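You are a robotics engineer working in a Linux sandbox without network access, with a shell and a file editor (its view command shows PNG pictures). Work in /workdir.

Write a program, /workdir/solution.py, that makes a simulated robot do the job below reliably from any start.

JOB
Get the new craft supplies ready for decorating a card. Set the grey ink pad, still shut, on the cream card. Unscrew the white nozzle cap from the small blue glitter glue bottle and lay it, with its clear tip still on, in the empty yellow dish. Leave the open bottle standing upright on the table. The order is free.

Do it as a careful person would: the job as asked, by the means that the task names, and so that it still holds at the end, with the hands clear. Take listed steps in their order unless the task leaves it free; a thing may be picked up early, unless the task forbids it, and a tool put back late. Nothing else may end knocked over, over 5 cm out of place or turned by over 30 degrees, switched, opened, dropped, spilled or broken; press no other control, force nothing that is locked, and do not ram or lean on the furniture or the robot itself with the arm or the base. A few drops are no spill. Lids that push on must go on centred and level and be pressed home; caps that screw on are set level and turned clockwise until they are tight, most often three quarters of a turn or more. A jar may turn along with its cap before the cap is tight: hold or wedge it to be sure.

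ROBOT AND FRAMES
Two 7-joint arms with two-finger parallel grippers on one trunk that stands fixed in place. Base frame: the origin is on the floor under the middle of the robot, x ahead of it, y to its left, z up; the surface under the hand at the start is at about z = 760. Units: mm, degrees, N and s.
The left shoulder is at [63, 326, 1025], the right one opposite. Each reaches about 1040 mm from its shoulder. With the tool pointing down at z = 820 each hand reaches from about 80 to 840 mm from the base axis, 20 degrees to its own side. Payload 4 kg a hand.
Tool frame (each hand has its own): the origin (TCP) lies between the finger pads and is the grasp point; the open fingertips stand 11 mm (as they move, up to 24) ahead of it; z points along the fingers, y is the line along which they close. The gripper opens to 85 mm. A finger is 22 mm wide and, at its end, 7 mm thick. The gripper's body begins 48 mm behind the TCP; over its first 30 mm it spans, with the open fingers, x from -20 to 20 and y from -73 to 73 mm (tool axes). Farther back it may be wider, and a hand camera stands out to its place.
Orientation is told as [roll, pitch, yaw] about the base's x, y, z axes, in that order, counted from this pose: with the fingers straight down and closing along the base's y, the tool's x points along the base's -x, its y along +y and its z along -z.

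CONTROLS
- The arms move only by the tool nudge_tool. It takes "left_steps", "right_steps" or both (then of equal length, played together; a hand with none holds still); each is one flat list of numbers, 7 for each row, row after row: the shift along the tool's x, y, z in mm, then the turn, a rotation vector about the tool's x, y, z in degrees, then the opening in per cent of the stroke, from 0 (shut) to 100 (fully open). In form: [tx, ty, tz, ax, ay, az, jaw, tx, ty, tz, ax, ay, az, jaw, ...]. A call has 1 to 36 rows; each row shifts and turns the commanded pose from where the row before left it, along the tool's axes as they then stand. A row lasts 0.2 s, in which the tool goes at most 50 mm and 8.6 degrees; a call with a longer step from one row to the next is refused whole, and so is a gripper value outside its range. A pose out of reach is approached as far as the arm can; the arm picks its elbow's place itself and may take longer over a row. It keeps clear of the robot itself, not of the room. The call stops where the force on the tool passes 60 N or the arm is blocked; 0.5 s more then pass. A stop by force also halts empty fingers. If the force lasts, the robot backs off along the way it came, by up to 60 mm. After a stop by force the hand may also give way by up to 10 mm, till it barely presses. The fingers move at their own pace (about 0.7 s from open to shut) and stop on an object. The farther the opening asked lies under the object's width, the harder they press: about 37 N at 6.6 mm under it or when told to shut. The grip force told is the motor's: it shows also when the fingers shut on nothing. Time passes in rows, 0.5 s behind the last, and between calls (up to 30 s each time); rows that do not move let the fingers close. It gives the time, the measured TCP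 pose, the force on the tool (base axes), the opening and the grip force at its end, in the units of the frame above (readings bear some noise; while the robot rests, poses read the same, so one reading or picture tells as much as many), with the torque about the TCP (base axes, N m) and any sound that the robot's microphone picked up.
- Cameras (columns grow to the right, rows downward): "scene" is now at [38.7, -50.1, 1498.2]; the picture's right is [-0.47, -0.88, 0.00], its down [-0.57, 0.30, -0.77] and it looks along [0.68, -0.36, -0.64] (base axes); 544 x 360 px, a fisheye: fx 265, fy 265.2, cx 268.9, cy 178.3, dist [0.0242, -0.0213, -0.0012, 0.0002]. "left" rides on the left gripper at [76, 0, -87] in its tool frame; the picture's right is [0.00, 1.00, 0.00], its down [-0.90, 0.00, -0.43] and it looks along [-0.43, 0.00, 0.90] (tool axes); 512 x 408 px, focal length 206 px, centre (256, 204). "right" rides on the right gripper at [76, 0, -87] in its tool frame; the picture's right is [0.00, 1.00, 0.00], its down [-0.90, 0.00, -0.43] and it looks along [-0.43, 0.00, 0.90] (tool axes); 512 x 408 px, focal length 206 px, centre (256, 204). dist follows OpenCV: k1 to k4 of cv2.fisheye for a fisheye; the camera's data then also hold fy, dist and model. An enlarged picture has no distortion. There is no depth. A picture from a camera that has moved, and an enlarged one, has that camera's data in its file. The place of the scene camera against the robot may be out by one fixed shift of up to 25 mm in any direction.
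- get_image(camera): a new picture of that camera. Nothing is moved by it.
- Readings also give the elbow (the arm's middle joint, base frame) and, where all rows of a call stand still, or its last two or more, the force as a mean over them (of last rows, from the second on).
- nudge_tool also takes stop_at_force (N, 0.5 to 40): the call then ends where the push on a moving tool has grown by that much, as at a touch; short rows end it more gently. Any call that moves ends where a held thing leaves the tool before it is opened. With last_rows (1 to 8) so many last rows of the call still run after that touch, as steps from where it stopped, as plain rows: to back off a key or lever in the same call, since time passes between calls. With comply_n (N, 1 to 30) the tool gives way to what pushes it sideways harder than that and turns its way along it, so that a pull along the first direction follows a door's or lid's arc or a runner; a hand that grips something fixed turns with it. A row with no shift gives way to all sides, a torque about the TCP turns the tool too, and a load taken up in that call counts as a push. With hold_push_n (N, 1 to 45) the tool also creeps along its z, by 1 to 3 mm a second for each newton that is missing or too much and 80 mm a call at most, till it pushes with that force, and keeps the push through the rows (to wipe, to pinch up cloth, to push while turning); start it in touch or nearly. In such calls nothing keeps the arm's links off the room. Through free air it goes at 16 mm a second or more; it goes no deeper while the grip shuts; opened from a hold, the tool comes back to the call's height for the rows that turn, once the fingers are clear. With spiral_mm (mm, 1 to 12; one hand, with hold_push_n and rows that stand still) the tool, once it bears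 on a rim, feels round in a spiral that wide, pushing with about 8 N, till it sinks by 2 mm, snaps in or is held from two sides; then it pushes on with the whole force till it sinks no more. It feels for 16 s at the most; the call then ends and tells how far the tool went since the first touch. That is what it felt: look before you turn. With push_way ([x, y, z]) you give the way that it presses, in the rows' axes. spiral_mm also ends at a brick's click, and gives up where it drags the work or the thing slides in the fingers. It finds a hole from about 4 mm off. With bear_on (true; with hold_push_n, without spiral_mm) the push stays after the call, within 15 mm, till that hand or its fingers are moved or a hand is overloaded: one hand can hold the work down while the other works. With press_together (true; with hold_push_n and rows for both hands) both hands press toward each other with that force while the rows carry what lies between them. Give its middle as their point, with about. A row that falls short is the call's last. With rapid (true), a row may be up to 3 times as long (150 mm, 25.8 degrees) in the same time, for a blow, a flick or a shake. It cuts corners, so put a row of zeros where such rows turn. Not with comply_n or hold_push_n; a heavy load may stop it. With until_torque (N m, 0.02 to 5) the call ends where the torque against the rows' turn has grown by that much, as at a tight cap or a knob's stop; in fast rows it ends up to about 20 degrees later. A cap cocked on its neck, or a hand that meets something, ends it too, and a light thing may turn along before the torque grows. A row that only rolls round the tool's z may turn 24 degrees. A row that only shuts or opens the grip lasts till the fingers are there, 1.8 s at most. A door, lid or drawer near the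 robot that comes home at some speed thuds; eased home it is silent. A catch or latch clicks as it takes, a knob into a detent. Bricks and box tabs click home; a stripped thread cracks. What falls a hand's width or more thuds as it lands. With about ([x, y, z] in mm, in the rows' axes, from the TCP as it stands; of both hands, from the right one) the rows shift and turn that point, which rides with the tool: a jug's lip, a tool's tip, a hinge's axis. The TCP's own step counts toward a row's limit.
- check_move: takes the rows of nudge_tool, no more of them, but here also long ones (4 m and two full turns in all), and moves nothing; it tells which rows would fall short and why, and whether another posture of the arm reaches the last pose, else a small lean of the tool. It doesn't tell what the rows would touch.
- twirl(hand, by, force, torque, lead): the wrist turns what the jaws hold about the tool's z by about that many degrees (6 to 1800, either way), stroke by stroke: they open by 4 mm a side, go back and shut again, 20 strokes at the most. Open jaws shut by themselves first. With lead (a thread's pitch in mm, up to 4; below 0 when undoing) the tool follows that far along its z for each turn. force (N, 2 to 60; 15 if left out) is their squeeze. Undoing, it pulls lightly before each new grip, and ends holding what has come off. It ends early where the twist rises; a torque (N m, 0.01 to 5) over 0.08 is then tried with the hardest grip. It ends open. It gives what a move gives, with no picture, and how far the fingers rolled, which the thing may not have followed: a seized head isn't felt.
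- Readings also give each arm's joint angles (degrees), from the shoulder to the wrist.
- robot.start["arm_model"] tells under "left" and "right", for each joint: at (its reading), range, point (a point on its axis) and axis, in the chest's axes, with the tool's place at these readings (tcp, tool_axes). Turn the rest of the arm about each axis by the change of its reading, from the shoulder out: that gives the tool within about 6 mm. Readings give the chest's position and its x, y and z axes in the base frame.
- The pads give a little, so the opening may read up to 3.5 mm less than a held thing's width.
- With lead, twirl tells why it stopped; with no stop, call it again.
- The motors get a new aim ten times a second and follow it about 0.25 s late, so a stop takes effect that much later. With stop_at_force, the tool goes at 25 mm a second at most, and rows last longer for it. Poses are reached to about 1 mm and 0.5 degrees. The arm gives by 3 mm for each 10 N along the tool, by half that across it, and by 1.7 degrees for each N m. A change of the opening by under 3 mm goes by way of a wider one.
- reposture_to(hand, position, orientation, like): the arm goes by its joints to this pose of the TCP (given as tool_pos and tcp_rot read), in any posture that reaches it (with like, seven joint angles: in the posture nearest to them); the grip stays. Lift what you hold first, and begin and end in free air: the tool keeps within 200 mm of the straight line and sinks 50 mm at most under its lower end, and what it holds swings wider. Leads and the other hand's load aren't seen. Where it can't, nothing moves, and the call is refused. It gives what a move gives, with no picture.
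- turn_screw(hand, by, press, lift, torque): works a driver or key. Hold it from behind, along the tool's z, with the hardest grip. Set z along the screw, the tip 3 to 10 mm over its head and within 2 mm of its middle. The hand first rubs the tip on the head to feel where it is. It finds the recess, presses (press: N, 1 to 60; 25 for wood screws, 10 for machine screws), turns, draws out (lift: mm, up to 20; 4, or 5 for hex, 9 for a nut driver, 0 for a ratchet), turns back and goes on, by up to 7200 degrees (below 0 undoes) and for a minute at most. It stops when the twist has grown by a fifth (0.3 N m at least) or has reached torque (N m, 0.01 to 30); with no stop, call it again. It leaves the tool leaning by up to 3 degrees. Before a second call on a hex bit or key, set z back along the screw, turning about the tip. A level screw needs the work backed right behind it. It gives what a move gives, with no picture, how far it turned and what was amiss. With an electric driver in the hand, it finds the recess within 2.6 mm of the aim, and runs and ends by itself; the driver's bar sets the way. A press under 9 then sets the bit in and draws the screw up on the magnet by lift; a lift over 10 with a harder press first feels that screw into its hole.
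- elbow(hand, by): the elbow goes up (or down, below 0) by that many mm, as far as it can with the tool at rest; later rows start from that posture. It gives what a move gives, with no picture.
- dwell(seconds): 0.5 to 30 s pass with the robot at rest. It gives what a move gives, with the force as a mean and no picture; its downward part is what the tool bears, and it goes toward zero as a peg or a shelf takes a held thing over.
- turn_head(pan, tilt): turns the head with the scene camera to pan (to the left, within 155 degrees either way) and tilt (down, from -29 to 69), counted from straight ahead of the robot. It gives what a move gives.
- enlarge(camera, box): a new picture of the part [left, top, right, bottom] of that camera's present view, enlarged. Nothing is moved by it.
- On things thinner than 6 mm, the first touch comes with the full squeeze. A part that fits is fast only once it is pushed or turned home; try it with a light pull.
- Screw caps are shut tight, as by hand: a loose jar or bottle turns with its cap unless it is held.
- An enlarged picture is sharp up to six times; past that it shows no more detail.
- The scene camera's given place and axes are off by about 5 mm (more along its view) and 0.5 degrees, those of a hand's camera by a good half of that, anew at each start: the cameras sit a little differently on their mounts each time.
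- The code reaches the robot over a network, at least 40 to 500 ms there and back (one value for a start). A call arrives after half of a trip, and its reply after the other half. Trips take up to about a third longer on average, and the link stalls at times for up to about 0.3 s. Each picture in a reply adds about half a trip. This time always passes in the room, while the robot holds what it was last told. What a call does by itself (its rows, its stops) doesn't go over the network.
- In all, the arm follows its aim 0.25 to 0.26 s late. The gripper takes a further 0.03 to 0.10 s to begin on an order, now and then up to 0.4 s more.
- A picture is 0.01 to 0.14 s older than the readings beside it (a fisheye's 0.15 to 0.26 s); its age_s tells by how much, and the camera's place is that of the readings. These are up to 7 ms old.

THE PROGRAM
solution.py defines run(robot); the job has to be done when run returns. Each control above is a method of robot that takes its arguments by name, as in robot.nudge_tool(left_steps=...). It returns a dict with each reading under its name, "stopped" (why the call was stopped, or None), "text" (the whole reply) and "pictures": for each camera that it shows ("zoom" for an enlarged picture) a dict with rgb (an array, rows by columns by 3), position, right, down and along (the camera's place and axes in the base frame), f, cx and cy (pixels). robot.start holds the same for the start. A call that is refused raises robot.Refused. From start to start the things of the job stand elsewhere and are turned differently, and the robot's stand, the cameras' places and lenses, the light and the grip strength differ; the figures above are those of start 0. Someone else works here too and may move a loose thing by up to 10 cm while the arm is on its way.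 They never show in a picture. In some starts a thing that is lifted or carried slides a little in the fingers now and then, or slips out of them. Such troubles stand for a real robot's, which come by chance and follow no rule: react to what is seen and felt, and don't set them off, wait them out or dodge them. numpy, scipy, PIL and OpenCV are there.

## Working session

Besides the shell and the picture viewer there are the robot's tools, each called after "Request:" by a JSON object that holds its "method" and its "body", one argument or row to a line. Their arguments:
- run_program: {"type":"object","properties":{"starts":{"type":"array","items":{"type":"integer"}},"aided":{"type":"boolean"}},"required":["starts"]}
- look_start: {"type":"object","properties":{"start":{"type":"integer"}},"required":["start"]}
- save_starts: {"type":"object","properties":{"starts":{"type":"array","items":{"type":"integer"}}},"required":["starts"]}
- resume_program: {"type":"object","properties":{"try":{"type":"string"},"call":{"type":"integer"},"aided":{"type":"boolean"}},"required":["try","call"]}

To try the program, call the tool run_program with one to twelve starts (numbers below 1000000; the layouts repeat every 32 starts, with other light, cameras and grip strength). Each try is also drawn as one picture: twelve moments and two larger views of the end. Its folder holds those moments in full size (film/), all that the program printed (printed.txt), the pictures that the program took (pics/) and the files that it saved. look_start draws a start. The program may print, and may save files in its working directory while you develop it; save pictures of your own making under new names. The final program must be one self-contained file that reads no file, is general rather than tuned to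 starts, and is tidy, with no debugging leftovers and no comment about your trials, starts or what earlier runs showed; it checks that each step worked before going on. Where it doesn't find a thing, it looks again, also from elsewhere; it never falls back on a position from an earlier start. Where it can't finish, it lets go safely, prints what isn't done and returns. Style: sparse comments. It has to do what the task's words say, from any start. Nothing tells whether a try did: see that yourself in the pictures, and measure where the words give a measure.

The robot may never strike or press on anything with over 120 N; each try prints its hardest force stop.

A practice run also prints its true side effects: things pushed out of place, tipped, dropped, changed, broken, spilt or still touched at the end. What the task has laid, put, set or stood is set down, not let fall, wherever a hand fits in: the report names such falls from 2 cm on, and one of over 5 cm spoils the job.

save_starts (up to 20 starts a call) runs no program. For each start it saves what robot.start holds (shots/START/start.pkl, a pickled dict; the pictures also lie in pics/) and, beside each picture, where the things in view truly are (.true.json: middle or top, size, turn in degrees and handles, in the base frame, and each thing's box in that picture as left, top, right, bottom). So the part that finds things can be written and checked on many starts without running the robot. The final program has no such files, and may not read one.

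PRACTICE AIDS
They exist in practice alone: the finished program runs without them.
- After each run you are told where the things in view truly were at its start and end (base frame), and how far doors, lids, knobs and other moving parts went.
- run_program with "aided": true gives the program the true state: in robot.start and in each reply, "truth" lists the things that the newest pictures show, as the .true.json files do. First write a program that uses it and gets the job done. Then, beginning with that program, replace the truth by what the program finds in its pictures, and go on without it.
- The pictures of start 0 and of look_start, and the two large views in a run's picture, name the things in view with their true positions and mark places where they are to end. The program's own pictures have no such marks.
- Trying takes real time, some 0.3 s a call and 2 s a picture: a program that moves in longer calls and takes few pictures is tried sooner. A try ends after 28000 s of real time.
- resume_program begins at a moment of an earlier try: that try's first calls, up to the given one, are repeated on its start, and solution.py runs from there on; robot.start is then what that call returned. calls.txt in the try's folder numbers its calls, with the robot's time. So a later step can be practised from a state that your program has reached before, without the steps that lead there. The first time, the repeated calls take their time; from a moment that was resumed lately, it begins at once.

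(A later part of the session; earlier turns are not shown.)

Request:
{"method": "run_program", "body": {
  "starts": [41,42,43,44],
  "aided": true
}}

```text
start 41: the program ran to its end; ended at 1004 s after 560 calls; force stops 0; side effects: ink pad tipped; picture: runs/018_start41/film.png
truly, at the start (base frame, mm): ink pad middle [680.0, 33.0, 769.0], turned -108.0 degrees; card blank middle [523.0, 31.0, 760.0], turned 82.0 degrees; glitter glue bottle middle [739.0, 52.0, 787.0], turned -32.0 degrees; sorting dish top [350.0, 70.0, 764.0], turned -16.0 degrees; ink pad lid middle [430.0, -150.0, 777.0], turned -90.0 degrees; beaded stick pin middle [568.0, 257.0, 812.0], turned -90.0 degrees; beaded stick pin middle [567.0, 227.0, 812.0], turned -90.0 degrees; ink pad middle [430.0, -150.0, 769.0], turned -90.0 degrees; beaded stick pin middle [568.0, 197.0, 812.0], turned -90.0 degrees; tassel pack lid middle [572.0, -187.0, 769.0], turned to -0.0 degrees (shut 0.0, open 168.0); tassel chain middle [577.0, -166.0, 764.0], turned to 0.0 degrees (shut 0.0, open 75.0); tassel chain middle [575.0, -214.0, 764.0], turned to 0.0 degrees (shut 0.0, open 75.0); rubber stamp middle [545.0, 325.0, 774.0], turned -84.0 degrees; tassel pack middle [590.0, -186.0, 762.0], turned -93.0 degrees; bag clasp middle [549.0, -265.0, 761.0], turned -78.0 degrees; rubber stamp middle [549.0, 373.0, 774.0], turned -98.0 degrees
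truly, at the end (base frame, mm): ink pad middle [436.0, 163.0, 775.0], turned -170.0 degrees; card blank middle [522.0, 31.0, 760.0], turned 82.0 degrees; glitter glue bottle middle [690.0, 46.0, 787.0], turned -33.0 degrees; sorting dish top [350.0, 70.0, 764.0], turned -16.0 degrees; tip cap middle [347.0, 74.0, 784.0], turned -20.0 degrees; nozzle cap middle [347.0, 74.0, 775.0], turned -20.0 degrees; sorting dish middle [350.0, 70.0, 770.0], turned -16.0 degrees; ink pad lid middle [430.0, -150.0, 777.0], turned -90.0 degrees; ink pad lid middle [434.0, 171.0, 775.0], turned -170.0 degrees; ink pad middle [430.0, -150.0, 769.0], turned -90.0 degrees; charm stand middle [558.0, -370.0, 826.0], turned -90.0 degrees; bag clasp middle [614.0, -272.0, 761.0], turned -115.0 degrees; tassel pack lid middle [572.0, -187.0, 769.0], turned to -0.0 degrees (shut 0.0, open 168.0); tassel pack middle [590.0, -186.0, 762.0], turned -93.0 degrees; stick pin stand middle [552.0, 212.0, 780.0], turned -90.0 degrees; UV resin bottle middle [565.0, -560.0, 801.0], turned -90.0 degrees
truly, parts that move: tassel pack lid turns from 0 (shut) to 168 (open) degrees: -0 at the start, -0 to -0 on the way, -0 at the end; tassel chain turns from 0 (shut) to 75 (open) degrees: 0 at the start, 0 to 0 on the way, 0 at the end; tassel chain turns from 0 (shut) to 75 (open) degrees: 0 at the start, 0 to 0 on the way, 0 at the end; tassel chain turns from 0 (shut) to 75 (open) degrees: 0 at the start, 0 to 0 on the way, 0 at the end; clasp swivel turns from 0 (shut) to 360 (open) degrees: 0 at the start, 0 to 0 on the way, 0 at the end; tassel chain turns from 0 (shut) to 75 (open) degrees: 0 at the start, 0 to 0 on the way, 0 at the end; tassel chain turns from 0 (shut) to 75 (open) degrees: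 0 at the start, 0 to 0 on the way, 0 at the end; tassel chain turns from 0 (shut) to 75 (open) degrees: 0 at the start, 0 to 0 on the way, 0 at the end
Setback: the thing to pick up is not where it was.
Setback: the thing to pick up is not where it was.
Setback: the thing to pick up is not where it was.
Setback: the thing to pick up is not where it was.
Setback: the thing to pick up is not where it was.
Setback: the thing to pick up is not where it was.
Setback: the left hand did not get there: stopped in row 8 (left hand): the held thing left the tool; the commanded pose is now the measured one.
variant 2
Not done: the grey ink pad has tipped over.

start 42: the program ran to its end; ended at 1157 s after 506 calls; force stops 0; side effects: ink pad tipped; picture: runs/018_start42/film.png
truly, at the start (base frame, mm): ink pad middle [630.0, 33.0, 769.0], turned -108.0 degrees; card blank middle [508.0, 12.0, 760.0], turned -92.0 degrees; glitter glue bottle middle [689.0, 52.0, 787.0], turned -32.0 degrees; sorting dish top [299.0, 181.0, 764.0], turned 23.0 degrees; tassel pack lid middle [522.0, -187.0, 769.0], turned to -0.0 degrees (shut 0.0, open 168.0); beaded stick pin middle [518.0, 197.0, 812.0], turned -90.0 degrees; beaded stick pin middle [518.0, 227.0, 812.0], turned -90.0 degrees; tassel chain middle [508.0, -195.0, 764.0], turned to 0.0 degrees (shut 0.0, open 75.0); tassel chain middle [506.0, -213.0, 764.0], turned to 0.0 degrees (shut 0.0, open 75.0); tassel chain middle [523.0, -205.0, 764.0], turned to 0.0 degrees (shut 0.0, open 75.0); tassel chain middle [527.0, -196.0, 764.0], turned to 0.0 degrees (shut 0.0, open 75.0); tassel chain middle [505.0, -176.0, 764.0], turned to 0.0 degrees (shut 0.0, open 75.0); tassel chain middle [526.0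, -186.0, 764.0], turned to 0.0 degrees (shut 0.0, open 75.0); tassel chain middle [503.0, -222.0, 764.0], turned to 0.0 degrees (shut 0.0, open 75.0); tassel chain middle [525.0, -214.0, 764.0], turned to 0.0 degrees (shut 0.0, open 75.0); tassel chain middle [524.0, -177.0, 764.0], turned to 0.0 degrees (shut 0.0, open 75.0)
truly, at the end (base frame, mm): ink pad middle [407.0, 123.0, 775.0], turned -170.0 degrees; card blank middle [508.0, 12.0, 760.0], turned -92.0 degrees; glitter glue bottle middle [690.0, 53.0, 787.0], turned -32.0 degrees; sorting dish top [299.0, 181.0, 764.0], turned 23.0 degrees; tip cap middle [296.0, 181.0, 784.0], turned 85.0 degrees; nozzle cap middle [296.0, 181.0, 775.0], turned 85.0 degrees; sorting dish middle [299.0, 181.0, 770.0], turned 23.0 degrees; ink pad lid middle [406.0, 132.0, 775.0], turned -170.0 degrees; charm stand middle [508.0, -370.0, 826.0], turned -90.0 degrees; ink pad lid middle [380.0, -150.0, 777.0], turned -90.0 degrees; resin bottle cap middle [515.0, -560.0, 833.0], turned -90.0 degrees; tassel pack middle [540.0, -186.0, 762.0], turned -93.0 degrees; tassel pack lid middle [522.0, -187.0, 769.0], turned to -0.0 degrees (shut 0.0, open 168.0); plastic shopping bag middle [849.0, -323.0, 769.0]; UV resin bottle middle [515.0, -560.0, 801.0], turned -90.0 degrees; tassel chain middle [529.0, -148.0, 764.0], turned to 0.0 degrees (shut 0.0, open 75.0)
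truly, parts that move: tassel pack lid turns from 0 (shut) to 168 (open) degrees: -0 at the start, -0 to -0 on the way, -0 at the end; tassel chain turns from 0 (shut) to 75 (open) degrees: 0 at the start, 0 to 0 on the way, 0 at the end; tassel chain turns from 0 (shut) to 75 (open) degrees: 0 at the start, 0 to 0 on the way, 0 at the end; tassel chain turns from 0 (shut) to 75 (open) degrees: 0 at the start, 0 to 0 on the way, 0 at the end; tassel chain turns from 0 (shut) to 75 (open) degrees: 0 at the start, 0 to 0 on the way, 0 at the end; tassel chain turns from 0 (shut) to 75 (open) degrees: 0 at the start, 0 to 0 on the way, 0 at the end; tassel chain turns from 0 (shut) to 75 (open) degrees: 0 at the start, 0 to 0 on the way, 0 at the end; tassel chain turns from 0 (shut) to 75 (open) degrees: 0 at the start, 0 to 0 on the way, 0 at the end
Setback: the thing to pick up is not where it was.
Setback: the thing to pick up is not where it was.
Setback: the thing to pick up is not where it was.
Setback: the thing to pick up is not where it was.
Setback: the thing to pick up is not where it was.
Setback: the thing to pick up is not where it was.
variant 0
Setback: the left hand did not get there: out of reach.
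Setback: the left hand did not get there: out of reach.
Not done: the grey ink pad has tipped over.

start 43: the program ran to its end; ended at 917 s after 433 calls; force stops 0; side effects: ink pad tipped; picture: runs/018_start43/film.png
truly, at the start (base frame, mm): ink pad middle [630.0, 83.0, 769.0], turned -108.0 degrees; card blank middle [374.0, 98.0, 760.0], turned -125.0 degrees; glitter glue bottle middle [689.0, 102.0, 787.0], turned -32.0 degrees; sorting dish top [269.0, 101.0, 764.0], turned 24.0 degrees; beaded stick pin middle [518.0, 307.0, 812.0], turned -90.0 degrees; beaded stick pin middle [517.0, 277.0, 812.0], turned -90.0 degrees; beaded stick pin middle [518.0, 247.0, 812.0], turned -90.0 degrees; rubber stamp middle [495.0, 375.0, 774.0], turned -84.0 degrees; rubber stamp middle [499.0, 423.0, 774.0], turned -98.0 degrees; rubber stamp middle [495.0, 471.0, 774.0], turned -87.0 degrees; leaf charm middle [594.0, 332.0, 765.0], turned -151.0 degrees; flower charm middle [587.0, 302.0, 766.0], turned -61.0 degrees; ink pad lid middle [380.0, -100.0, 777.0], turned -90.0 degrees; charm dish middle [605.0, 312.0, 770.0], turned -90.0 degrees; stick pin stand middle [502.0, 262.0, 780.0], turned -90.0 degrees; star charm middle [623.0, 322.0, 765.0], turned 119.0 degrees
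truly, at the end (base frame, mm): card blank middle [374.0, 98.0, 760.0], turned -125.0 degrees; glitter glue bottle middle [689.0, 101.0, 787.0], turned -31.0 degrees; sorting dish top [269.0, 101.0, 764.0], turned 24.0 degrees; tip cap middle [265.0, 102.0, 784.0], turned 22.0 degrees; nozzle cap middle [265.0, 102.0, 776.0], turned 22.0 degrees; sorting dish middle [269.0, 101.0, 771.0], turned 24.0 degrees; ink pad lid middle [380.0, -100.0, 777.0], turned -90.0 degrees; charm stand middle [508.0, -320.0, 826.0], turned -90.0 degrees; resin bottle cap middle [515.0, -510.0, 833.0], turned -90.0 degrees; UV resin bottle middle [515.0, -510.0, 801.0], turned -90.0 degrees; chain tassel middle [536.0, -174.0, 764.0], turned -93.0 degrees; chain tassel middle [540.0, -165.0, 764.0], turned -93.0 degrees; plastic shopping bag middle [849.0, -273.0, 769.0]; tassel chain middle [525.0, -164.0, 764.0], turned to 0.0 degrees (shut 0.0, open 75.0); chain tassel middle [538.0, -155.0, 764.0], turned -93.0 degrees; tassel chain middle [523.0, -154.0, 764.0], turned to 0.0 degrees (shut 0.0, open 75.0)
truly, parts that move: tassel chain turns from 0 (shut) to 75 (open) degrees: 0 at the start, 0 to 0 on the way, 0 at the end; tassel chain turns from 0 (shut) to 75 (open) degrees: 0 at the start, 0 to 0 on the way, 0 at the end; tassel chain turns from 0 (shut) to 75 (open) degrees: 0 at the start, 0 to 0 on the way, 0 at the end; tassel pack lid turns from 0 (shut) to 168 (open) degrees: -0 at the start, -0 to -0 on the way, -0 at the end; tassel chain turns from 0 (shut) to 75 (open) degrees: 0 at the start, 0 to 0 on the way, 0 at the end; tassel chain turns from 0 (shut) to 75 (open) degrees: 0 at the start, 0 to 0 on the way, 0 at the end; tassel chain turns from 0 (shut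) to 75 (open) degrees: 0 at the start, 0 to 0 on the way, 0 at the end; tassel chain turns from 0 (shut) to 75 (open) degrees: 0 at the start, 0 to 0 on the way, 0 at the end
Setback: the fingers, 39 mm apart, have no hold of the thing.
Setback: the thing to pick up is not where it was.
Setback: the thing to pick up is not where it was.
Setback: the thing to pick up is not where it was.
Setback: the thing to pick up is not where it was.
Setback: the thing to pick up is not where it was.
variant 1
Setback: the place is out of reach.
Not done: the grey ink pad has tipped over.

start 44: the program ran to its end; ended at 944 s after 514 calls; force stops 0; side effects: ink pad tipped; picture: runs/018_start44/film.png
truly, at the start (base frame, mm): ink pad middle [630.0, 83.0, 769.0], turned -108.0 degrees; card blank middle [482.0, 24.0, 760.0], turned 162.0 degrees; glitter glue bottle middle [689.0, 102.0, 787.0], turned -32.0 degrees; sorting dish top [306.0, 78.0, 764.0], turned 172.0 degrees; beaded stick pin middle [518.0, 307.0, 812.0], turned -90.0 degrees; beaded stick pin middle [518.0, 277.0, 812.0], turned -90.0 degrees; beaded stick pin middle [518.0, 247.0, 812.0], turned -90.0 degrees; rubber stamp middle [495.0, 375.0, 774.0], turned -84.0 degrees; stick pin stand middle [502.0, 262.0, 780.0], turned -90.0 degrees; ink pad lid middle [380.0, -100.0, 777.0], turned -90.0 degrees; rubber stamp middle [499.0, 423.0, 774.0], turned -98.0 degrees; ink pad middle [380.0, -100.0, 769.0], turned -90.0 degrees; tassel chain middle [503.0, -172.0, 764.0], turned to 0.0 degrees (shut 0.0, open 75.0); tassel pack lid middle [522.0, -137.0, 769.0], turned to -0.0 degrees (shut 0.0, open 168.0); tassel chain middle [505.0, -126.0, 764.0], turned to 0.0 degrees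 (shut 0.0, open 75.0); flower charm middle [587.0, 302.0, 766.0], turned -61.0 degrees
truly, at the end (base frame, mm): ink pad middle [406.0, 147.0, 774.0], turned 10.0 degrees; card blank middle [482.0, 24.0, 760.0], turned 162.0 degrees; glitter glue bottle middle [689.0, 102.0, 787.0], turned -31.0 degrees; sorting dish top [306.0, 78.0, 764.0], turned 172.0 degrees; tip cap middle [302.0, 81.0, 784.0], turned -56.0 degrees; nozzle cap middle [302.0, 81.0, 775.0], turned -56.0 degrees; sorting dish middle [306.0, 78.0, 770.0], turned 172.0 degrees; ink pad lid middle [380.0, -100.0, 777.0], turned -90.0 degrees; ink pad middle [380.0, -100.0, 769.0], turned -90.0 degrees; ink pad lid middle [406.0, 147.0, 766.0], turned 10.0 degrees; charm stand middle [508.0, -320.0, 826.0], turned -90.0 degrees; tassel pack lid middle [522.0, -137.0, 769.0], turned to -0.0 degrees (shut 0.0, open 168.0); tassel chain middle [526.0, -136.0, 764.0], turned to 0.0 degrees (shut 0.0, open 75.0); UV resin bottle middle [515.0, -510.0, 801.0], turned -90.0 degrees; tassel chain middle [527.0, -146.0, 764.0], turned to 0.0 degrees (shut 0.0, open 75.0); tassel chain middle [523.0, -155.0, 764.0], turned to 0.0 degrees (shut 0.0, open 75.0)
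truly, parts that move: tassel chain turns from 0 (shut) to 75 (open) degrees: 0 at the start, 0 to 0 on the way, 0 at the end; tassel pack lid turns from 0 (shut) to 168 (open) degrees: -0 at the start, -0 to -0 on the way, -0 at the end; tassel chain turns from 0 (shut) to 75 (open) degrees: 0 at the start, 0 to 0 on the way, 0 at the end; tassel chain turns from 0 (shut) to 75 (open) degrees: 0 at the start, 0 to 0 on the way, 0 at the end; tassel chain turns from 0 (shut) to 75 (open) degrees: 0 at the start, 0 to 0 on the way, 0 at the end; tassel chain turns from 0 (shut) to 75 (open) degrees: 0 at the start, 0 to 0 on the way, 0 at the end; tassel chain turns from 0 (shut) to 75 (open) degrees: 0 at the start, 0 to 0 on the way, 0 at the end; tassel chain turns from 0 (shut) to 75 (open) degrees: 0 at the start, 0 to 0 on the way, 0 at the end
Setback: the fingers, 39 mm apart, have no hold of the thing.
Setback: the thing to pick up is not where it was.
Setback: the thing to pick up is not where it was.
Setback: the thing to pick up is not where it was.
Setback: the thing to pick up is not where it was.
Setback: the thing to pick up is not where it was.
variant 1
Setback: the place is out of reach.
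Setback: the fingers, 16 mm apart, have no hold of the thing.
Not done: the grey ink pad has tipped over.
```

```bash
cd /workdir && cat > tmp/lg.sh <<'E'
#!/bin/sh
# lg.sh run from to
sed -n "$2,$3p" runs/$1/dev.txt | grep -vE "look_from|look_round|survey>travel|get_ready" | sed -E 's/ F .* w / w /; s/\[tip cap[^]]*\][^]]*\]//; s/ card=.* cap=/ cap=/; s/\[ink pad lid[^]]*\][^]]*\]//g; s/ t[0-9.]+ p / /; s/\.[0-9]([, ])/\1/g' | cut -c1-${4:-170}
E
chmod +x tmp/lg.sh; tmp/lg.sh 018_start41 15 105; echo; tmp/lg.sh 018_start44 15 105
```

```text
SCENE pad=('681,35.5', 252, 2, -0.018) cap=None tipped_pad=None capped=True views=5
15 pick>grip l 609,251,1009 r 0,21,180 w 62 g 0 J [-10, 24, -28, 91, 22, 48, -26]
16 pick>travel l 664,42,865 r -0,11,162 w 62 g 0 J [13, 53, -29, 64, 30, 58, -26]
17 pick>recheck>look l
18 pick l 666,36,827 r 0,12,162 w 62 g 0 J [14, 56, -28, 65, 31, 54, -27]
19 pick>creep l 678,35,786 r -0,12,161 w 62 g 0 J [15, 60, -26, 64, 32, 50, -27]
20 pick>creep l 678,34,785 r 0,12,161 w 62 g 0 J [15, 60, -26, 64, 32, 50, -27]
21 pick>recheck>look l
22 pick>creep l 677,34,786 r -0,12,163 w 62 g 0 J [15, 60, -26, 64, 32, 50, -28]
23 pick>take>grip l 677,34,786 r 0,12,163 w 42 g 9 J [15, 60, -26, 64, 32, 50, -28]
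24 put_aside>carry l 435,167,836 r 0,46,100 w 41 g 8 J [-53, 66, -69, 125, 42, 18, 47] [ink pad [438, 156, 821] y-170 t38] 
25 put_aside>carry l 435,167,838 r 0,70,100 w 41 g 9 J [-66, 97, -76, 123, 44, 24, 64] [ink pad [439, 150, 828] y-170 t62] 
26 put_aside>set_down>feel l 435,166,787 r 1,69,101 w 41 g 9 J [-67, 102, -71, 120, 49, 25, 67] STOP in row 19 (left hand): the force on the tool changed by as much as  [
27 put_aside>set_down>grip l 436,166,787 r 1,69,101 w 58 g 0 J [-67, 102, -71, 120, 49, 25, 67] [ink pad [436, 163, 775] y-170 t90] 
28 put_aside>set_down l 422,239,814 r -0,69,99 w 58 g 0 J [-78, 102, -78, 118, 42, 40, 73]
29 stand_back>feel l 419,254,820 r -0,69,99 w 58 g 0 J [-79, 102, -79, 117, 41, 42, 74]
30 stand_back l 407,319,845 r -0,69,99 w 58 g 0 J [-86, 100, -84, 112, 36, 55, 78]
31 stand_back>grip l 407,318,845 r -0,69,99 w 85 g 0 J [-86, 100, -84, 112, 36, 55, 78]
FIT 3 near 432,168 -> 436,166 10 0.83 [1]
FIT 3 near 436,166 -> 436,167 10 0.84 [1]
SCENE pad=None cap=None tipped_pad=('436,167.0', 10, 0.84, 0.0) capped=True views=5
49 tip_back>pick>grip l 409,107,857 r -0,0,170 w 62 g 0 J [1, 37, -47, 108, 35, 51, -56]
50 tip_back>pick>travel l 445,122,857 r 0,-27,99 w 62 g 0 J [13, 57, -55, 83, 51, 93, 4]
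51 tip_back>pick>recheck>look l
FIT 1 near 436,167 -> 436,166 16 0.65 [1]
52 tip_back>pick l 445,139,827 r -0,-28,105 w 62 g 0 J [11, 59, -52, 84, 51, 90, 0]
53 tip_back>pick>creep l 435,161,784 r 0,-28,106 w 62 g 0 J [9, 62, -51, 90, 54, 84, -4]
54 tip_back>pick>creep l 438,161,788 r 0,-27,105 w 62 g 0 J [8, 62, -52, 90, 53, 85, -3]
55 tip_back>pick>creep l 438,160,785 r -0,-28,105 w 62 g 0 J [9, 62, -51, 90, 54, 85, -3]
56 tip_back>pick>recheck>look l
FIT 1 near 436,166 -> 450,170 7 0.28 [1]
SETBACK the thing to pick up is not where it was
57 stand_back>feel l 440,153,799 r -0,-28,105 w 62 g 0 J [10, 61, -52, 88, 52, 86, -2]
58 stand_back l 447,121,860 r -0,-28,106 w 62 g 0 J [13, 58, -54, 80, 49, 95, 1]
59 stand_back>grip l 447,121,860 r 0,-28,105 w 84 g 0 J [13, 58, -54, 80, 49, 95, 1]
FIT 3 near 436,168 -> 436,167 10 0.82 [1]
FIT 3 near 436,167 -> 436,167 10 0.84 [1]
SCENE pad=None cap=None tipped_pad=('436,167.0', 10, 0.84, 0.0) capped=True views=5
77 tip_back>pick>grip l 416,108,860 r 0,0,170 w 62 g 0 J [0, 38, -48, 106, 35, 52, -54]
78 tip_back>pick>travel l 443,124,858 r 0,-28,100 w 62 g 0 J [13, 57, -55, 83, 51, 94, 4]
79 tip_back>pick>recheck>look l
FIT 1 near 436,167 -> 436,167 16 0.69 [1]
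80 tip_back>pick l 442,141,825 r 0,-27,105 w 62 g 0 J [10, 59, -53, 85, 50, 90, 0]
81 tip_back>pick>creep l 437,163,785 r -0,-27,106 w 62 g 0 J [8, 62, -52, 90, 54, 84, -4]
82 tip_back>pick>creep l 437,161,786 r 0,-28,105 w 62 g 0 J [9, 62, -52, 90, 54, 85, -3]
83 tip_back>pick>recheck>look l
FIT 1 near 436,167 -> 450,168 25 0.25 [1]
SETBACK the thing to pick up is not where it was
84 stand_back>feel l 439,152,799 r 0,-28,106 w 62 g 0 J [10, 61, -52, 88, 53, 87, -2]
85 stand_back l 449,121,858 r -0,-28,106 w 62 g 0 J [13, 58, -54, 80, 49, 95, 1]
86 stand_back>grip l 450,122,858 r -0,-28,106 w 85 g 0 J [12, 58, -54, 80, 49, 95, 1]

SCENE pad=('632,84.0', 252, 2.61, -0.024) cap=None tipped_pad=None capped=True views=5
15 pick>grip l 611,250,1009 r -0,22,-179 w 62 g 0 J [-9, 24, -28, 91, 22, 48, -27]
16 pick>travel l 614,91,865 r 0,12,161 w 62 g 0 J [8, 45, -29, 82, 30, 49, -27]
17 pick>recheck>look l
18 pick l 619,87,829 r 0,12,161 w 62 g 0 J [9, 48, -27, 82, 31, 45, -28]
19 pick>creep l 628,83,786 r 0,12,161 w 62 g 0 J [10, 53, -25, 81, 33, 41, -30]
20 pick>creep l 629,86,784 r -0,12,162 w 62 g 0 J [11, 53, -24, 81, 33, 41, -30]
21 pick>creep l 629,85,784 r 0,12,161 w 62 g 0 J [10, 53, -25, 81, 33, 41, -29]
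22 pick>recheck>look l
23 pick>creep l 628,83,786 r 0,12,161 w 62 g 0 J [10, 53, -25, 81, 33, 41, -30]
24 pick>creep l 629,83,785 r 0,12,161 w 62 g 0 J [10, 53, -25, 81, 33, 41, -29]
25 pick>take>grip l 629,83,785 r 0,11,161 w 41 g 9 J [10, 53, -25, 81, 32, 42, -29]
26 put_aside>carry l 441,143,840 r -0,40,99 w 38 g 0 J [-44, 58, -66, 124, 44, 16, 37] STOP in row 31 (left hand): the held thing left the tool; the commanded  [ink pad [
SETBACK the left hand did not get there: stopped in row 31 (left hand): the held thing left the tool; the commanded pose is now the measured one
27 put_aside>set_down>check_load>holds l 442,143,840 r -0,40,99 w 39 g 0 J [-44, 58, -66, 124, 44, 16, 37]
SETBACK the fingers, 39 mm apart, have no hold of the thing
28 stand_back>holds l 442,143,840 r -0,40,99 w 39 g 0 J [-44, 58, -66, 124, 44, 16, 37]
29 stand_back>feel l 440,153,852 r -0,40,100 w 39 g 0 J [-47, 58, -70, 124, 43, 20, 38]
30 stand_back l 431,200,906 r -0,40,100 w 39 g 0 J [-60, 58, -83, 122, 36, 34, 44]
31 stand_back>grip l 431,199,906 r -0,40,100 w 85 g 0 J [-60, 58, -83, 122, 36, 34, 44]
FIT 3 near 464,152 -> 475,148 100 0.93 [0]
FIT 3 near 475,148 -> 474,148 100 0.93 [0]
SCENE pad=None cap=None tipped_pad=('474,148.0', 100, 0.93, 0.0) capped=True views=5
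49 tip_back>pick>grip l 443,91,861 r 0,0,170 w 62 g 0 J [2, 40, -46, 100, 35, 55, -53]
50 tip_back>pick>travel l 413,136,843 r 0,42,-169 w 62 g 0 J [37, 35, -26, 138, 100, 54, -162]
51 tip_back>pick>recheck>look l
FIT 1 near 474,148 -> 474,148 97 0.89 [0]
52 tip_back>pick l 436,144,819 r -0,41,-173 w 62 g 0 J [32, 39, -24, 139, 112, 53, -165]
53 tip_back>pick>creep l 465,147,786 r 0,41,-172 w 62 g 0 J [29, 46, -23, 136, 121, 56, -169]
54 tip_back>pick>creep l 465,147,785 r -0,42,-173 w 62 g 0 J [30, 47, -22, 136, 120, 56, -168]
55 tip_back>pick>creep l 466,146,786 r -0,42,-172 w 62 g 0 J [30, 46, -22, 136, 119, 56, -168]
56 tip_back>pick>recheck>look l
FIT 1 near 474,148 -> 475,147 97 0 [0]
57 tip_back>pick>creep l 466,145,784 r 0,42,-173 w 62 g 0 J [29, 47, -23, 136, 120, 56, -169]
58 tip_back>pick>creep l 466,146,785 r 0,42,-173 w 62 g 0 J [29, 47, -23, 136, 120, 56, -168]
59 tip_back>pick>take>grip l 467,145,785 r 0,42,-172 w 42 g 10 J [29, 46, -22, 136, 120, 55, -168]
60 tip_back>put_aside>carry l 406,153,833 r -0,41,100 w 42 g 9 J [-43, 51, -56, 131, 167, -8, -85] [ink pad [407, 149, 822] y10 t180] 
61 tip_back>put_aside>set_down>feel l 405,152,785 r -0,41,100 w 42 g 9 J [-40, 59, -51, 132, 154, 0, -66] STOP in row 18 (left hand): the force on the tool changed by as 
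62 tip_back>put_aside>set_down>grip l 405,151,785 r -0,41,100 w 58 g 0 J [-40, 59, -51, 132, 154, 0, -66]
63 tip_back>put_aside>set_down l 398,204,846 r 0,42,100 w 58 g 0 J [-50, 45, -50, 130, 153, -19, -65]
64 stand_back>feel l 395,214,858 r -0,42,99 w 58 g 0 J [-52, 43, -51, 130, 153, -22, -64]
65 stand_back l 385,260,908 r -0,42,99 w 58 g 0 J [-62, 34, -51, 126, 153, -38, -63]
66 stand_back>grip l 385,260,908 r -0,42,99 w 85 g 0 J [-62, 34, -51, 126, 153, -39, -63]
68 survey>take_posture l 450,269,1010 r -0,0,180 w 85 g 0 J [-17, 17, -34, 96, 10, 70, -19]
FIT 3 near 404,152 -> 408,147 10 0.93 [0]
FIT 3 near 408,147 -> 408,148 10 0.94 [0]
SCENE pad=None cap=None tipped_pad=('408,148.0', 10, 0.94, 0.0) capped=True views=5
85 tip_back>pick>grip l 384,91,861 r 0,0,170 w 62 g 0 J [12, 31, -34, 110, 24, 46, -50]
86 tip_back>pick>travel l 415,104,855 r -0,-28,100 w 62 g 0 J [21, 52, -43, 85, 42, 87, 5]
87 tip_back>pick>recheck>look l
FIT 1 near 408,148 -> 408,145 13 0.77 [0]
88 tip_back>pick l 413,119,826 r 0,-27,102 w 62 g 0 J [18, 54, -43, 88, 43, 83, 2]
89 tip_back>pick>creep l 409,139,786 r 0,-27,103 w 62 g 0 J [17, 56, -41, 93, 46, 77, 0]
90 tip_back>pick>recheck>look l
FIT 1 near 408,145 -> 399,131 7 0 [0]
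SETBACK the thing to pick up is not where it was
91 stand_back>feel l 411,131,800 r 0,-27,103 w 62 g 0 J [18, 55, -41, 91, 44, 79, 1]
```

```bash
cd /workdir && grep -n "out of reach" runs/018_start42/dev.txt | cut -d: -f1 | while read n; do tmp/lg.sh 018_start42 $((n-5)) $((n+2)) 200; echo; done; n=$(grep -n "left the tool" runs/018_start41/dev.txt | head -1 | cut -d: -f1); tmp/lg.sh 018_start41 $((n-3)) $((n+8)) 230;  n=$(grep -n "16 mm apart" runs/018_start44/dev.txt | head -1 | cut -d: -f1); tmp/lg.sh 018_start44 $((n-5)) $((n+4)) 230
```

```text
354 fetch_cap>pick>recheck>look l
FIT 1 near 421,363 -> 421,364 -3 0.94 [3]
355 fetch_cap>pick>creep l 419,365,787 r -0,11,146 w 38 g 0 J [-41, 37, -38, 130, 54, 17, -8]
356 fetch_cap>pick>take>grip l 418,365,787 r -0,11,146 w 18 g 12 J [-41, 37, -38, 130, 54, 17, -9]
357 lay_cap>deliver>carry l 285,268,829 r 0,5,160 w 18 g 12 J [-40, 46, -86, 145, 70, 52, -78]  [nozzle cap [286, 268, 814] y-162 t7]
SETBACK the left hand did not get there: out of reach
358 stand_back>put_aside>carry l 406,368,851 r -0,0,100 w 18 g 12 J [-54, 69, -97, 119, 69, 86, 14]  [nozzle cap [406, 369, 836] y138 t12]
359 stand_back>put_aside>set_down>feel l 405,369,788 r 0,0,99 w 18 g 12 J [-53, 76, -90, 123, 78, 82, 11] STOP in row 23 (left hand): the force on the tool changed by as much as   [nozzle cap [405, 37

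398 fetch_cap>pick>recheck>look l
FIT 1 near 406,374 -> 405,374 7 0.93 [3]
399 fetch_cap>pick>creep l 402,375,787 r -0,12,157 w 38 g 0 J [-30, 31, -21, 134, 33, 7, 3]
400 fetch_cap>pick>take>grip l 402,375,787 r -0,12,157 w 19 g 15 J [-30, 31, -21, 134, 33, 7, 3]
401 lay_cap>deliver>carry l 298,332,826 r -0,5,159 w 19 g 15 J [-38, 20, -43, 145, 42, 18, -22]  [nozzle cap [299, 332, 811] y139 t7]
SETBACK the left hand did not get there: out of reach
402 stand_back>put_aside>carry l 419,332,818 r -0,0,100 w 19 g 15 J [-45, 51, -70, 120, 60, 57, 21]  [nozzle cap [420, 334, 803] y79 t12]
403 stand_back>put_aside>set_down>feel l 418,332,788 r 0,0,99 w 18 g 15 J [-42, 54, -65, 121, 64, 54, 19] STOP in row 12 (left hand): the force on the tool changed by as much as   [nozzle cap [418, 33

260 open_bottle>unscrew>pull_cap l 701,55,848 r 0,0,-134 w 18 g 40 J [16, 69, -34, 30, 32, 85, -78] | R 687,55,788 F -2,2,1.4
261 open_bottle>unscrew>pull_cap l 700,56,849 r 0,0,-134 w 18 g 40 J [16, 69, -34, 30, 32, 86, -78] | R 687,56,789 F -2,2,3 [glitter glue bottle [702, 56, 803] y-31 t1]  [nozzle cap [702, 57, 837] y-121 t1]
262 open_bottle>unscrew>take>grip l 701,55,848 r 0,0,-134 w 18 g 10 J [16, 69, -34, 30, 32, 85, -78] | R 688,55,788 F -2,2,1.1
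263 open_bottle>part_hands l 702,106,851 r -0,-0,-134 w 15 g 0 J [10, 66, -34, 38, 31, 82, -76] STOP in row 8 (left hand): the held thing left the tool; the commanded p [glitter glue bottle [703, 48, 799] y-35 t9] [nozzle cap [697
SETBACK the left hand did not get there: stopped in row 8 (left hand): the held thing left the tool; the commanded pose is now the measured one
264 stand_back>holds l 702,106,851 r -0,-0,-134 w 15 g 0 J [10, 66, -34, 38, 31, 82, -76]
265 stand_back>travel l 517,331,1010 r 0,0,-179 w 15 g 0 J [-34, 32, -55, 84, 26, 77, -23]
266 stand_back>release_bottle>feel r 692,47,780 r 0,69,180 w 24 g 39 J [39, 70, -15, 89, -52, -65, 27] STOP in row 5 (right hand): the force on the tool changed by as much as  [glitter glue bottle [703, 47, 794] y-35 t9] [nozzle c
267 stand_back>release_bottle>grip r 692,47,780 r 0,69,179 w 52 g 0 J [39, 70, -15, 89, -52, -66, 27] [glitter glue bottle [708, 47, 787] y-34 t0] [nozzle cap [708, 47, 822] y10 t0] 
268 stand_back>release_bottle r 632,47,841 r 0,69,179 w 52 g 0 J [42, 61, -17, 100, -58, -70, 27]
269 stand_back>release_bottle r 636,-348,1029 r 0,65,-169 w 52 g 0 J [-38, 22, -32, 127, 22, -30, -1]
270 stand_back>release_bottle>grip r 636,-348,1029 r 0,65,-170 w 85 g 0 J [-38, 22, -32, 127, 22, -30, -1]
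321 tip_back>pick>creep l 404,250,783 r 0,62,100 w 39 g 0 J [-79, 105, -81, 121, 59, 45, 58]
322 tip_back>pick>take>grip l 404,250,783 r 0,62,100 w 18 g 7 J [-79, 105, -81, 121, 59, 45, 58]
323 tip_back>put_aside>carry l 406,243,815 r -0,17,99 w 15 g 0 J [-47, 59, -78, 126, 66, 46, 13] STOP in row 13 (left hand): the held thing left the tool; the commanded   [nozzle cap [387, 259, 769] y-175 t113]
SETBACK the left hand did not get there: stopped in row 13 (left hand): the held thing left the tool; the commanded pose is now the measured one
324 put_aside>set_down>check_load>holds l 406,243,815 r -0,17,99 w 15 g 0 J [-47, 59, -78, 126, 66, 46, 13]
SETBACK the fingers, 16 mm apart, have no hold of the thing
325 stand_back>holds l 406,243,815 r -0,17,99 w 15 g 0 J [-47, 59, -78, 126, 66, 46, 13]
326 stand_back>feel l 406,248,828 r 0,17,99 w 15 g 0 J [-49, 58, -80, 125, 62, 48, 16]
327 stand_back l 401,267,896 r -0,17,99 w 15 g 0 J [-57, 55, -92, 121, 51, 58, 23]
328 stand_back>grip l 401,267,896 r 0,17,99 w 85 g 0 J [-57, 55, -92, 121, 51, 58, 23]
```

```bash
cd /workdir && n=$(grep -n "left the tool" runs/018_start41/dev.txt | head -1 | cut -d: -f1); sed -n "$((n-52)),$((n))p" runs/018_start41/dev.txt | sed -E 's/ J \[[^]]*\]//; s/\[tip cap[^]]*\][^]]*\]//; s/open_bottle>//; s/glitter glue //; s/ t[0-9.]+ p / /' | cut -c1-220
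```

```text
SCENE pad=None card=('524.0,32.0', 84, 4.19, -0.002) dish=('350.0,74.0', 0, 2.63, 0.08) bottle=('739.6,54.4', 0, 1.88, 0.0) cap=None tipped_pad=('436.0,167.0', 10, 0.84, 0.0) capped=True views=5
212 travel l 520.8,329.3,1007.2 r 0.1,0.3,-179.9 F -0.7,0.6,0.6 T -0.02 w 85.0 g 0.0
213 open_bottle r 573.4,54.0,934.4 r 0.2,69.9,180.0 F 0.2,-0.1,0.1 T -0.01 w 85.0 g 0.2
214 look r
215 open_bottle r 667.2,57.0,848.3 r 0.0,69.9,179.9 F 0.3,-0.1,0.8 T -0.01 w 85.0 g 0.1
216 look r
217 grip r 667.0,57.3,848.2 r 0.7,70.3,-179.4 F 0.2,0.8,-0.1 T -0.02 w 52.2 g 0.1
218 open_bottle r 688.1,52.1,827.7 r -1.1,70.0,179.3 F 0.8,-0.4,0.6 T -0.01 w 52.4 g 0.1
219 take_bottle>creep r 725.5,51.6,786.8 r 0.2,69.8,-180.0 F -0.3,0.6,-0.8 T 0.0 w 52.1 g 0.0
220 take_bottle>creep r 725.9,53.9,786.9 r 0.2,69.8,180.0 F -0.1,0.6,0.5 T 0.01 w 52.5 g 0.1
221 take_bottle>look r
222 take_bottle>creep r 725.4,53.7,786.6 r -0.1,70.3,-179.8 F -0.5,-0.3,-0.5 T -0.02 w 52.5 g 0.0
223 take_bottle>grip r 725.4,53.9,786.6 r -0.2,70.3,-179.9 F -0.4,0.1,-0.8 T 0.0 w 24.0 g 39.8
224 open_bottle r 685.7,53.4,791.8 r -0.2,70.2,179.6 F 0.8,-0.7,-0.3 T 0.0 w 24.0 g 39.4 [bottle [699, 53, 793] y-32.0 t0] [nozzle cap [699, 53, 824] y-32.0 t0] 
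225 feel r 686.9,53.8,786.8 r -0.3,70.2,179.6 F 0.1,-0.9,1.1 T 0.0 w 24.0 g 39.3 STOP in row 6 (right hand): the force on the tool changed by as much as  [bottle [700, 54, 788] y-32.0 t0] [nozzle cap [700, 54, 819] y-32.
226 grip r 686.9,53.8,786.7 r -0.2,70.2,179.6 F -0.3,-0.5,0.4 T 0.01 w 51.6 g 0.1
227 take_bottle>creep r 685.8,54.1,787.3 r 1.0,70.0,-179.2 F 0.2,-0.7,-0.3 T 0.01 w 51.6 g 0.0
228 take_bottle>look r
229 take_bottle>creep r 688.5,53.6,786.2 r -0.6,69.9,179.7 F 0.4,-0.2,-0.1 T -0.02 w 51.6 g 0.0
230 take_bottle>grip r 688.3,53.8,786.1 r -0.5,69.8,179.7 F -0.2,0.8,0.0 T -0.05 w 24.2 g 40.2
231 unscrew>grip l 520.8,329.3,1007.2 r 0.2,0.3,-179.9 F -0.3,-1.1,0.7 T 0.02 w 40.4 g 0.2 | R 688.3,53.8,786.1 F -0.9,-1.2,0.2
232 unscrew l 701.3,55.9,879.0 r 0.2,0.0,-179.9 F 0.0,0.5,-0.4 T 0.02 w 40.4 g 0.1 | R 688.3,53.8,786.1 F -0.6,0.0,0.3
233 unscrew>look l
234 unscrew>grip l 701.4,55.8,878.1 r 0.2,0.0,-179.9 F -0.6,0.5,0.5 T -0.01 w 31.5 g 0.1 | R 688.3,53.8,786.1 F 0.1,-0.1,-0.4
235 unscrew l 700.5,53.9,869.5 r -0.4,0.0,134.9 F 0.2,0.5,0.0 T 0.0 w 31.5 g 0.1 | R 688.3,53.8,786.1 F 0.3,0.0,-0.1
236 unscrew>creep l 700.6,54.5,832.7 r 0.2,-0.4,135.0 F 0.2,0.3,-0.3 T -0.03 w 31.5 g 0.0 | R 688.3,53.8,786.1 F 0.4,-0.3,0.3
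237 unscrew>grip l 700.4,54.3,832.8 r 0.3,-0.4,135.0 F -0.7,-0.4,-0.1 T 0.0 w 19.1 g 39.8 | R 688.5,53.9,786.1 F -0.1,0.0,0.2
238 unscrew l 699.4,53.9,833.7 r 0.1,-0.3,-134.9 F 0.1,-0.8,-0.5 T 0.0 w 19.1 g 38.9 | R 687.8,54.4,786.3 F -0.6,1.0,0.6
239 unscrew>pull_cap l 699.7,53.6,833.6 r 0.1,-0.3,-135.0 F 0.8,-1.0,0.7 T 0.03 w 19.1 g 39.9 | R 688.1,54.1,786.2 F -0.8,0.9,0.3
240 unscrew>pull_cap l 700.3,54.4,835.4 r 0.1,-0.3,-135.0 F 0.5,-1.3,-3.8 T 0.01 w 19.1 g 40.2 | R 688.6,54.4,788.1 F -0.1,1.2,2.7  [nozzle cap [701, 54, 822] y58.0 t0]
241 unscrew>pull_cap l 699.7,54.4,833.6 r 0.2,-0.4,-135.0 F 0.8,-2.9,-1.5 T 0.0 w 19.1 g 39.9 | R 688.1,54.7,786.3 F 0.4,2.5,2.3
242 unscrew>grip l 700.5,55.2,833.1 r -0.2,0.0,-135.0 F 0.7,-0.2,0.3 T 0.0 w 31.7 g 0.1 | R 688.4,53.0,786.2 F 0.5,-0.4,0.9
243 unscrew l 699.7,53.9,833.7 r 0.3,0.2,134.9 F 0.9,-0.2,0.0 T -0.02 w 31.7 g 0.0 | R 688.3,53.4,786.2 F -0.3,-0.3,0.1
244 unscrew>creep l 700.4,54.7,832.1 r -0.1,-0.4,135.0 F 0.6,0.3,-0.4 T -0.01 w 31.7 g 0.1 | R 688.3,53.4,786.2 F -0.3,0.1,0.3
245 unscrew>grip l 700.3,54.2,833.3 r 0.0,-0.4,135.0 F -0.2,-2.1,-0.1 T -0.01 w 18.2 g 40.0 | R 688.7,53.9,786.1 F 1.1,1.4,0.2
246 unscrew l 700.2,54.0,834.1 r 0.0,-0.1,-134.8 F -0.6,-2.7,0.3 T 0.01 w 18.2 g 39.9 | R 688.8,54.2,786.1 F 1.0,2.0,0.0
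247 unscrew>pull_cap l 700.2,54.0,834.1 r 0.0,-0.2,-134.7 F -1.9,-3.2,1.3 T 0.0 w 18.2 g 40.1 | R 688.8,54.1,786.1 F 2.1,2.4,0.3
248 unscrew>pull_cap l 700.3,54.3,835.5 r 0.0,-0.1,-134.8 F 0.2,-3.5,-3.1 T 0.03 w 18.2 g 40.3 | R 688.8,54.6,787.8 F 1.9,2.2,1.0
249 unscrew>pull_cap l 700.6,54.5,834.8 r 0.0,-0.2,-134.8 F -2.1,-3.6,-0.9 T 0.0 w 18.2 g 39.8 | R 688.7,54.6,786.9 F 1.4,2.6,1.0
250 unscrew>grip l 701.0,55.3,834.5 r -0.1,0.3,-134.8 F -1.6,0.0,-0.4 T -0.02 w 32.3 g 0.1 | R 688.2,53.4,786.2 F 0.4,-0.1,0.6
251 unscrew l 701.3,56.0,832.2 r 0.1,0.0,134.9 F 0.9,0.3,-0.5 T 0.0 w 32.3 g 0.1 | R 688.2,53.7,786.2 F -0.1,-0.3,-0.3
252 unscrew>creep l 700.3,54.6,833.1 r 0.1,0.0,135.0 F -1.1,0.7,-0.4 T -0.07 w 32.3 g 0.1 | R 688.2,53.7,786.2 F -0.3,-0.5,-0.6
253 unscrew>grip l 700.1,54.4,833.4 r 0.2,0.0,135.0 F -0.7,-1.5,1.0 T -0.01 w 18.9 g 40.1 | R 688.5,53.9,786.2 F 0.5,0.8,0.1
254 unscrew l 699.9,54.7,835.2 r 0.2,0.0,-134.9 F -1.6,-2.7,-1.2 T -0.01 w 18.9 g 39.6 | R 688.4,55.2,786.9 F -0.1,3.3,0.9
255 unscrew>pull_cap l 699.9,54.7,835.4 r 0.2,0.0,-134.9 F -1.3,-3.4,-1.7 T 0.0 w 18.9 g 39.7 | R 688.4,55.3,787.1 F 1.6,2.1,2.3
256 unscrew>pull_cap l 699.8,55.4,837.2 r 0.1,0.0,-134.7 F -0.1,-1.8,-3.2 T -0.04 w 18.9 g 39.7 | R 688.4,55.7,789.0 F 0.4,3.0,3.5  [nozzle cap [700, 56, 824] y-120.0 t0]
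257 unscrew>pull_cap l 701.0,54.7,844.2 r 0.4,0.0,-134.9 F 0.9,-1.4,2.5 T -0.05 w 18.9 g 40.3 | R 687.7,54.5,784.3 F 0.1,2.1,0.2 [bottle [701, 55, 797] y-31.0 t1]  [nozzle cap [702, 55, 831] y-121.0 t1]
258 unscrew>pull_cap l 700.7,55.1,845.2 r 0.4,0.1,-134.9 F 1.1,-2.6,0.0 T 0.01 w 18.9 g 39.6 | R 687.5,55.0,785.7 F -1.9,2.1,-0.5
259 unscrew>pull_cap l 700.9,55.7,847.2 r 0.3,0.0,-134.9 F 2.5,-2.2,-0.8 T -0.03 w 18.9 g 40.3 | R 687.4,55.4,787.1 F -1.5,3.4,0.4 [bottle [701, 56, 800] y-31.0 t1]  [nozzle cap [702, 56, 834] y-121.0 t1]
260 unscrew>pull_cap l 701.0,55.9,848.3 r 0.2,0.1,-134.9 F 1.8,-2.8,-2.1 T 0.04 w 18.9 g 40.0 | R 687.9,55.8,788.4 F -2.5,2.2,1.4
261 unscrew>pull_cap l 700.9,56.4,849.7 r 0.2,0.1,-134.9 F 2.1,-4.2,-3.2 T 0.02 w 18.9 g 40.0 | R 687.9,56.3,789.9 F -2.5,2.9,3.3 [bottle [702, 56, 803] y-31.0 t1]  [nozzle cap [702, 57, 837] y-121.0 t1]
262 unscrew>take>grip l 701.3,55.5,848.1 r 0.3,0.0,-134.9 F 2.7,-2.2,-1.6 T 0.02 w 18.9 g 10.4 | R 688.1,55.6,788.6 F -2.8,2.0,1.1
263 part_hands l 702.4,106.3,851.3 r -0.1,-0.3,-134.6 F 0.1,-0.6,0.3 T -0.03 w 15.6 g 0.1 STOP in row 8 (left hand): the held thing left the tool; the commanded p [bottle [703, 48, 799] y-35.0 t9] [nozzle cap [697, 48, 8
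```

```bash
cd /workdir && python - <<'E'
import glob,re,numpy as np,collections
cnt=collections.Counter();free=[];eng=[]
for f in sorted(glob.glob('runs/01[2-8]_*/dev.txt')):
    L=[l for l in open(f) if 'pull_cap' in l or 'SCENE' in l or 'unscrew>creep' in l]
    groups=[];last=-9;strokes=0
    for l in L:
        if 'SCENE' in l:
            if strokes: cnt[strokes]+=1
            strokes=0;continue
        if 'pull_cap' not in l: continue
        n=int(l.split()[0]);F=[np.array(eval(x)) for x in re.findall(r' F (\S+)',l)]
        if n!=last+1: groups.append([]);strokes+=1
        groups[-1].append((F[1]-F[0])/2);last=n
    for g in groups:
        if len(g)==7 and 'start41' not in f: free+=g[1:]
        elif len(g)<7: eng.append(g[1])
free=np.array(free);eng=np.array(eng)
print(cnt);print('free z',np.percentile(free[:,2],[0,5,50,95,99,100]).round(1),'norm',np.percentile(np.linalg.norm(free,axis=1),[50,95,99,100]).round(1),len(free))
print('engaged z',np.percentile(eng[:,2],[0,5,50,95,100]).round(1),len(eng))
E
```

```text
Counter({4: 26, 5: 6, 3: 1, 1: 1})
free z [-0.9 -0.7  0.   1.3  1.6  1.8] norm [0.6 1.8 2.5 3.4] 186
engaged z [0.1 1.  3.  4.6 5.6] 104
```

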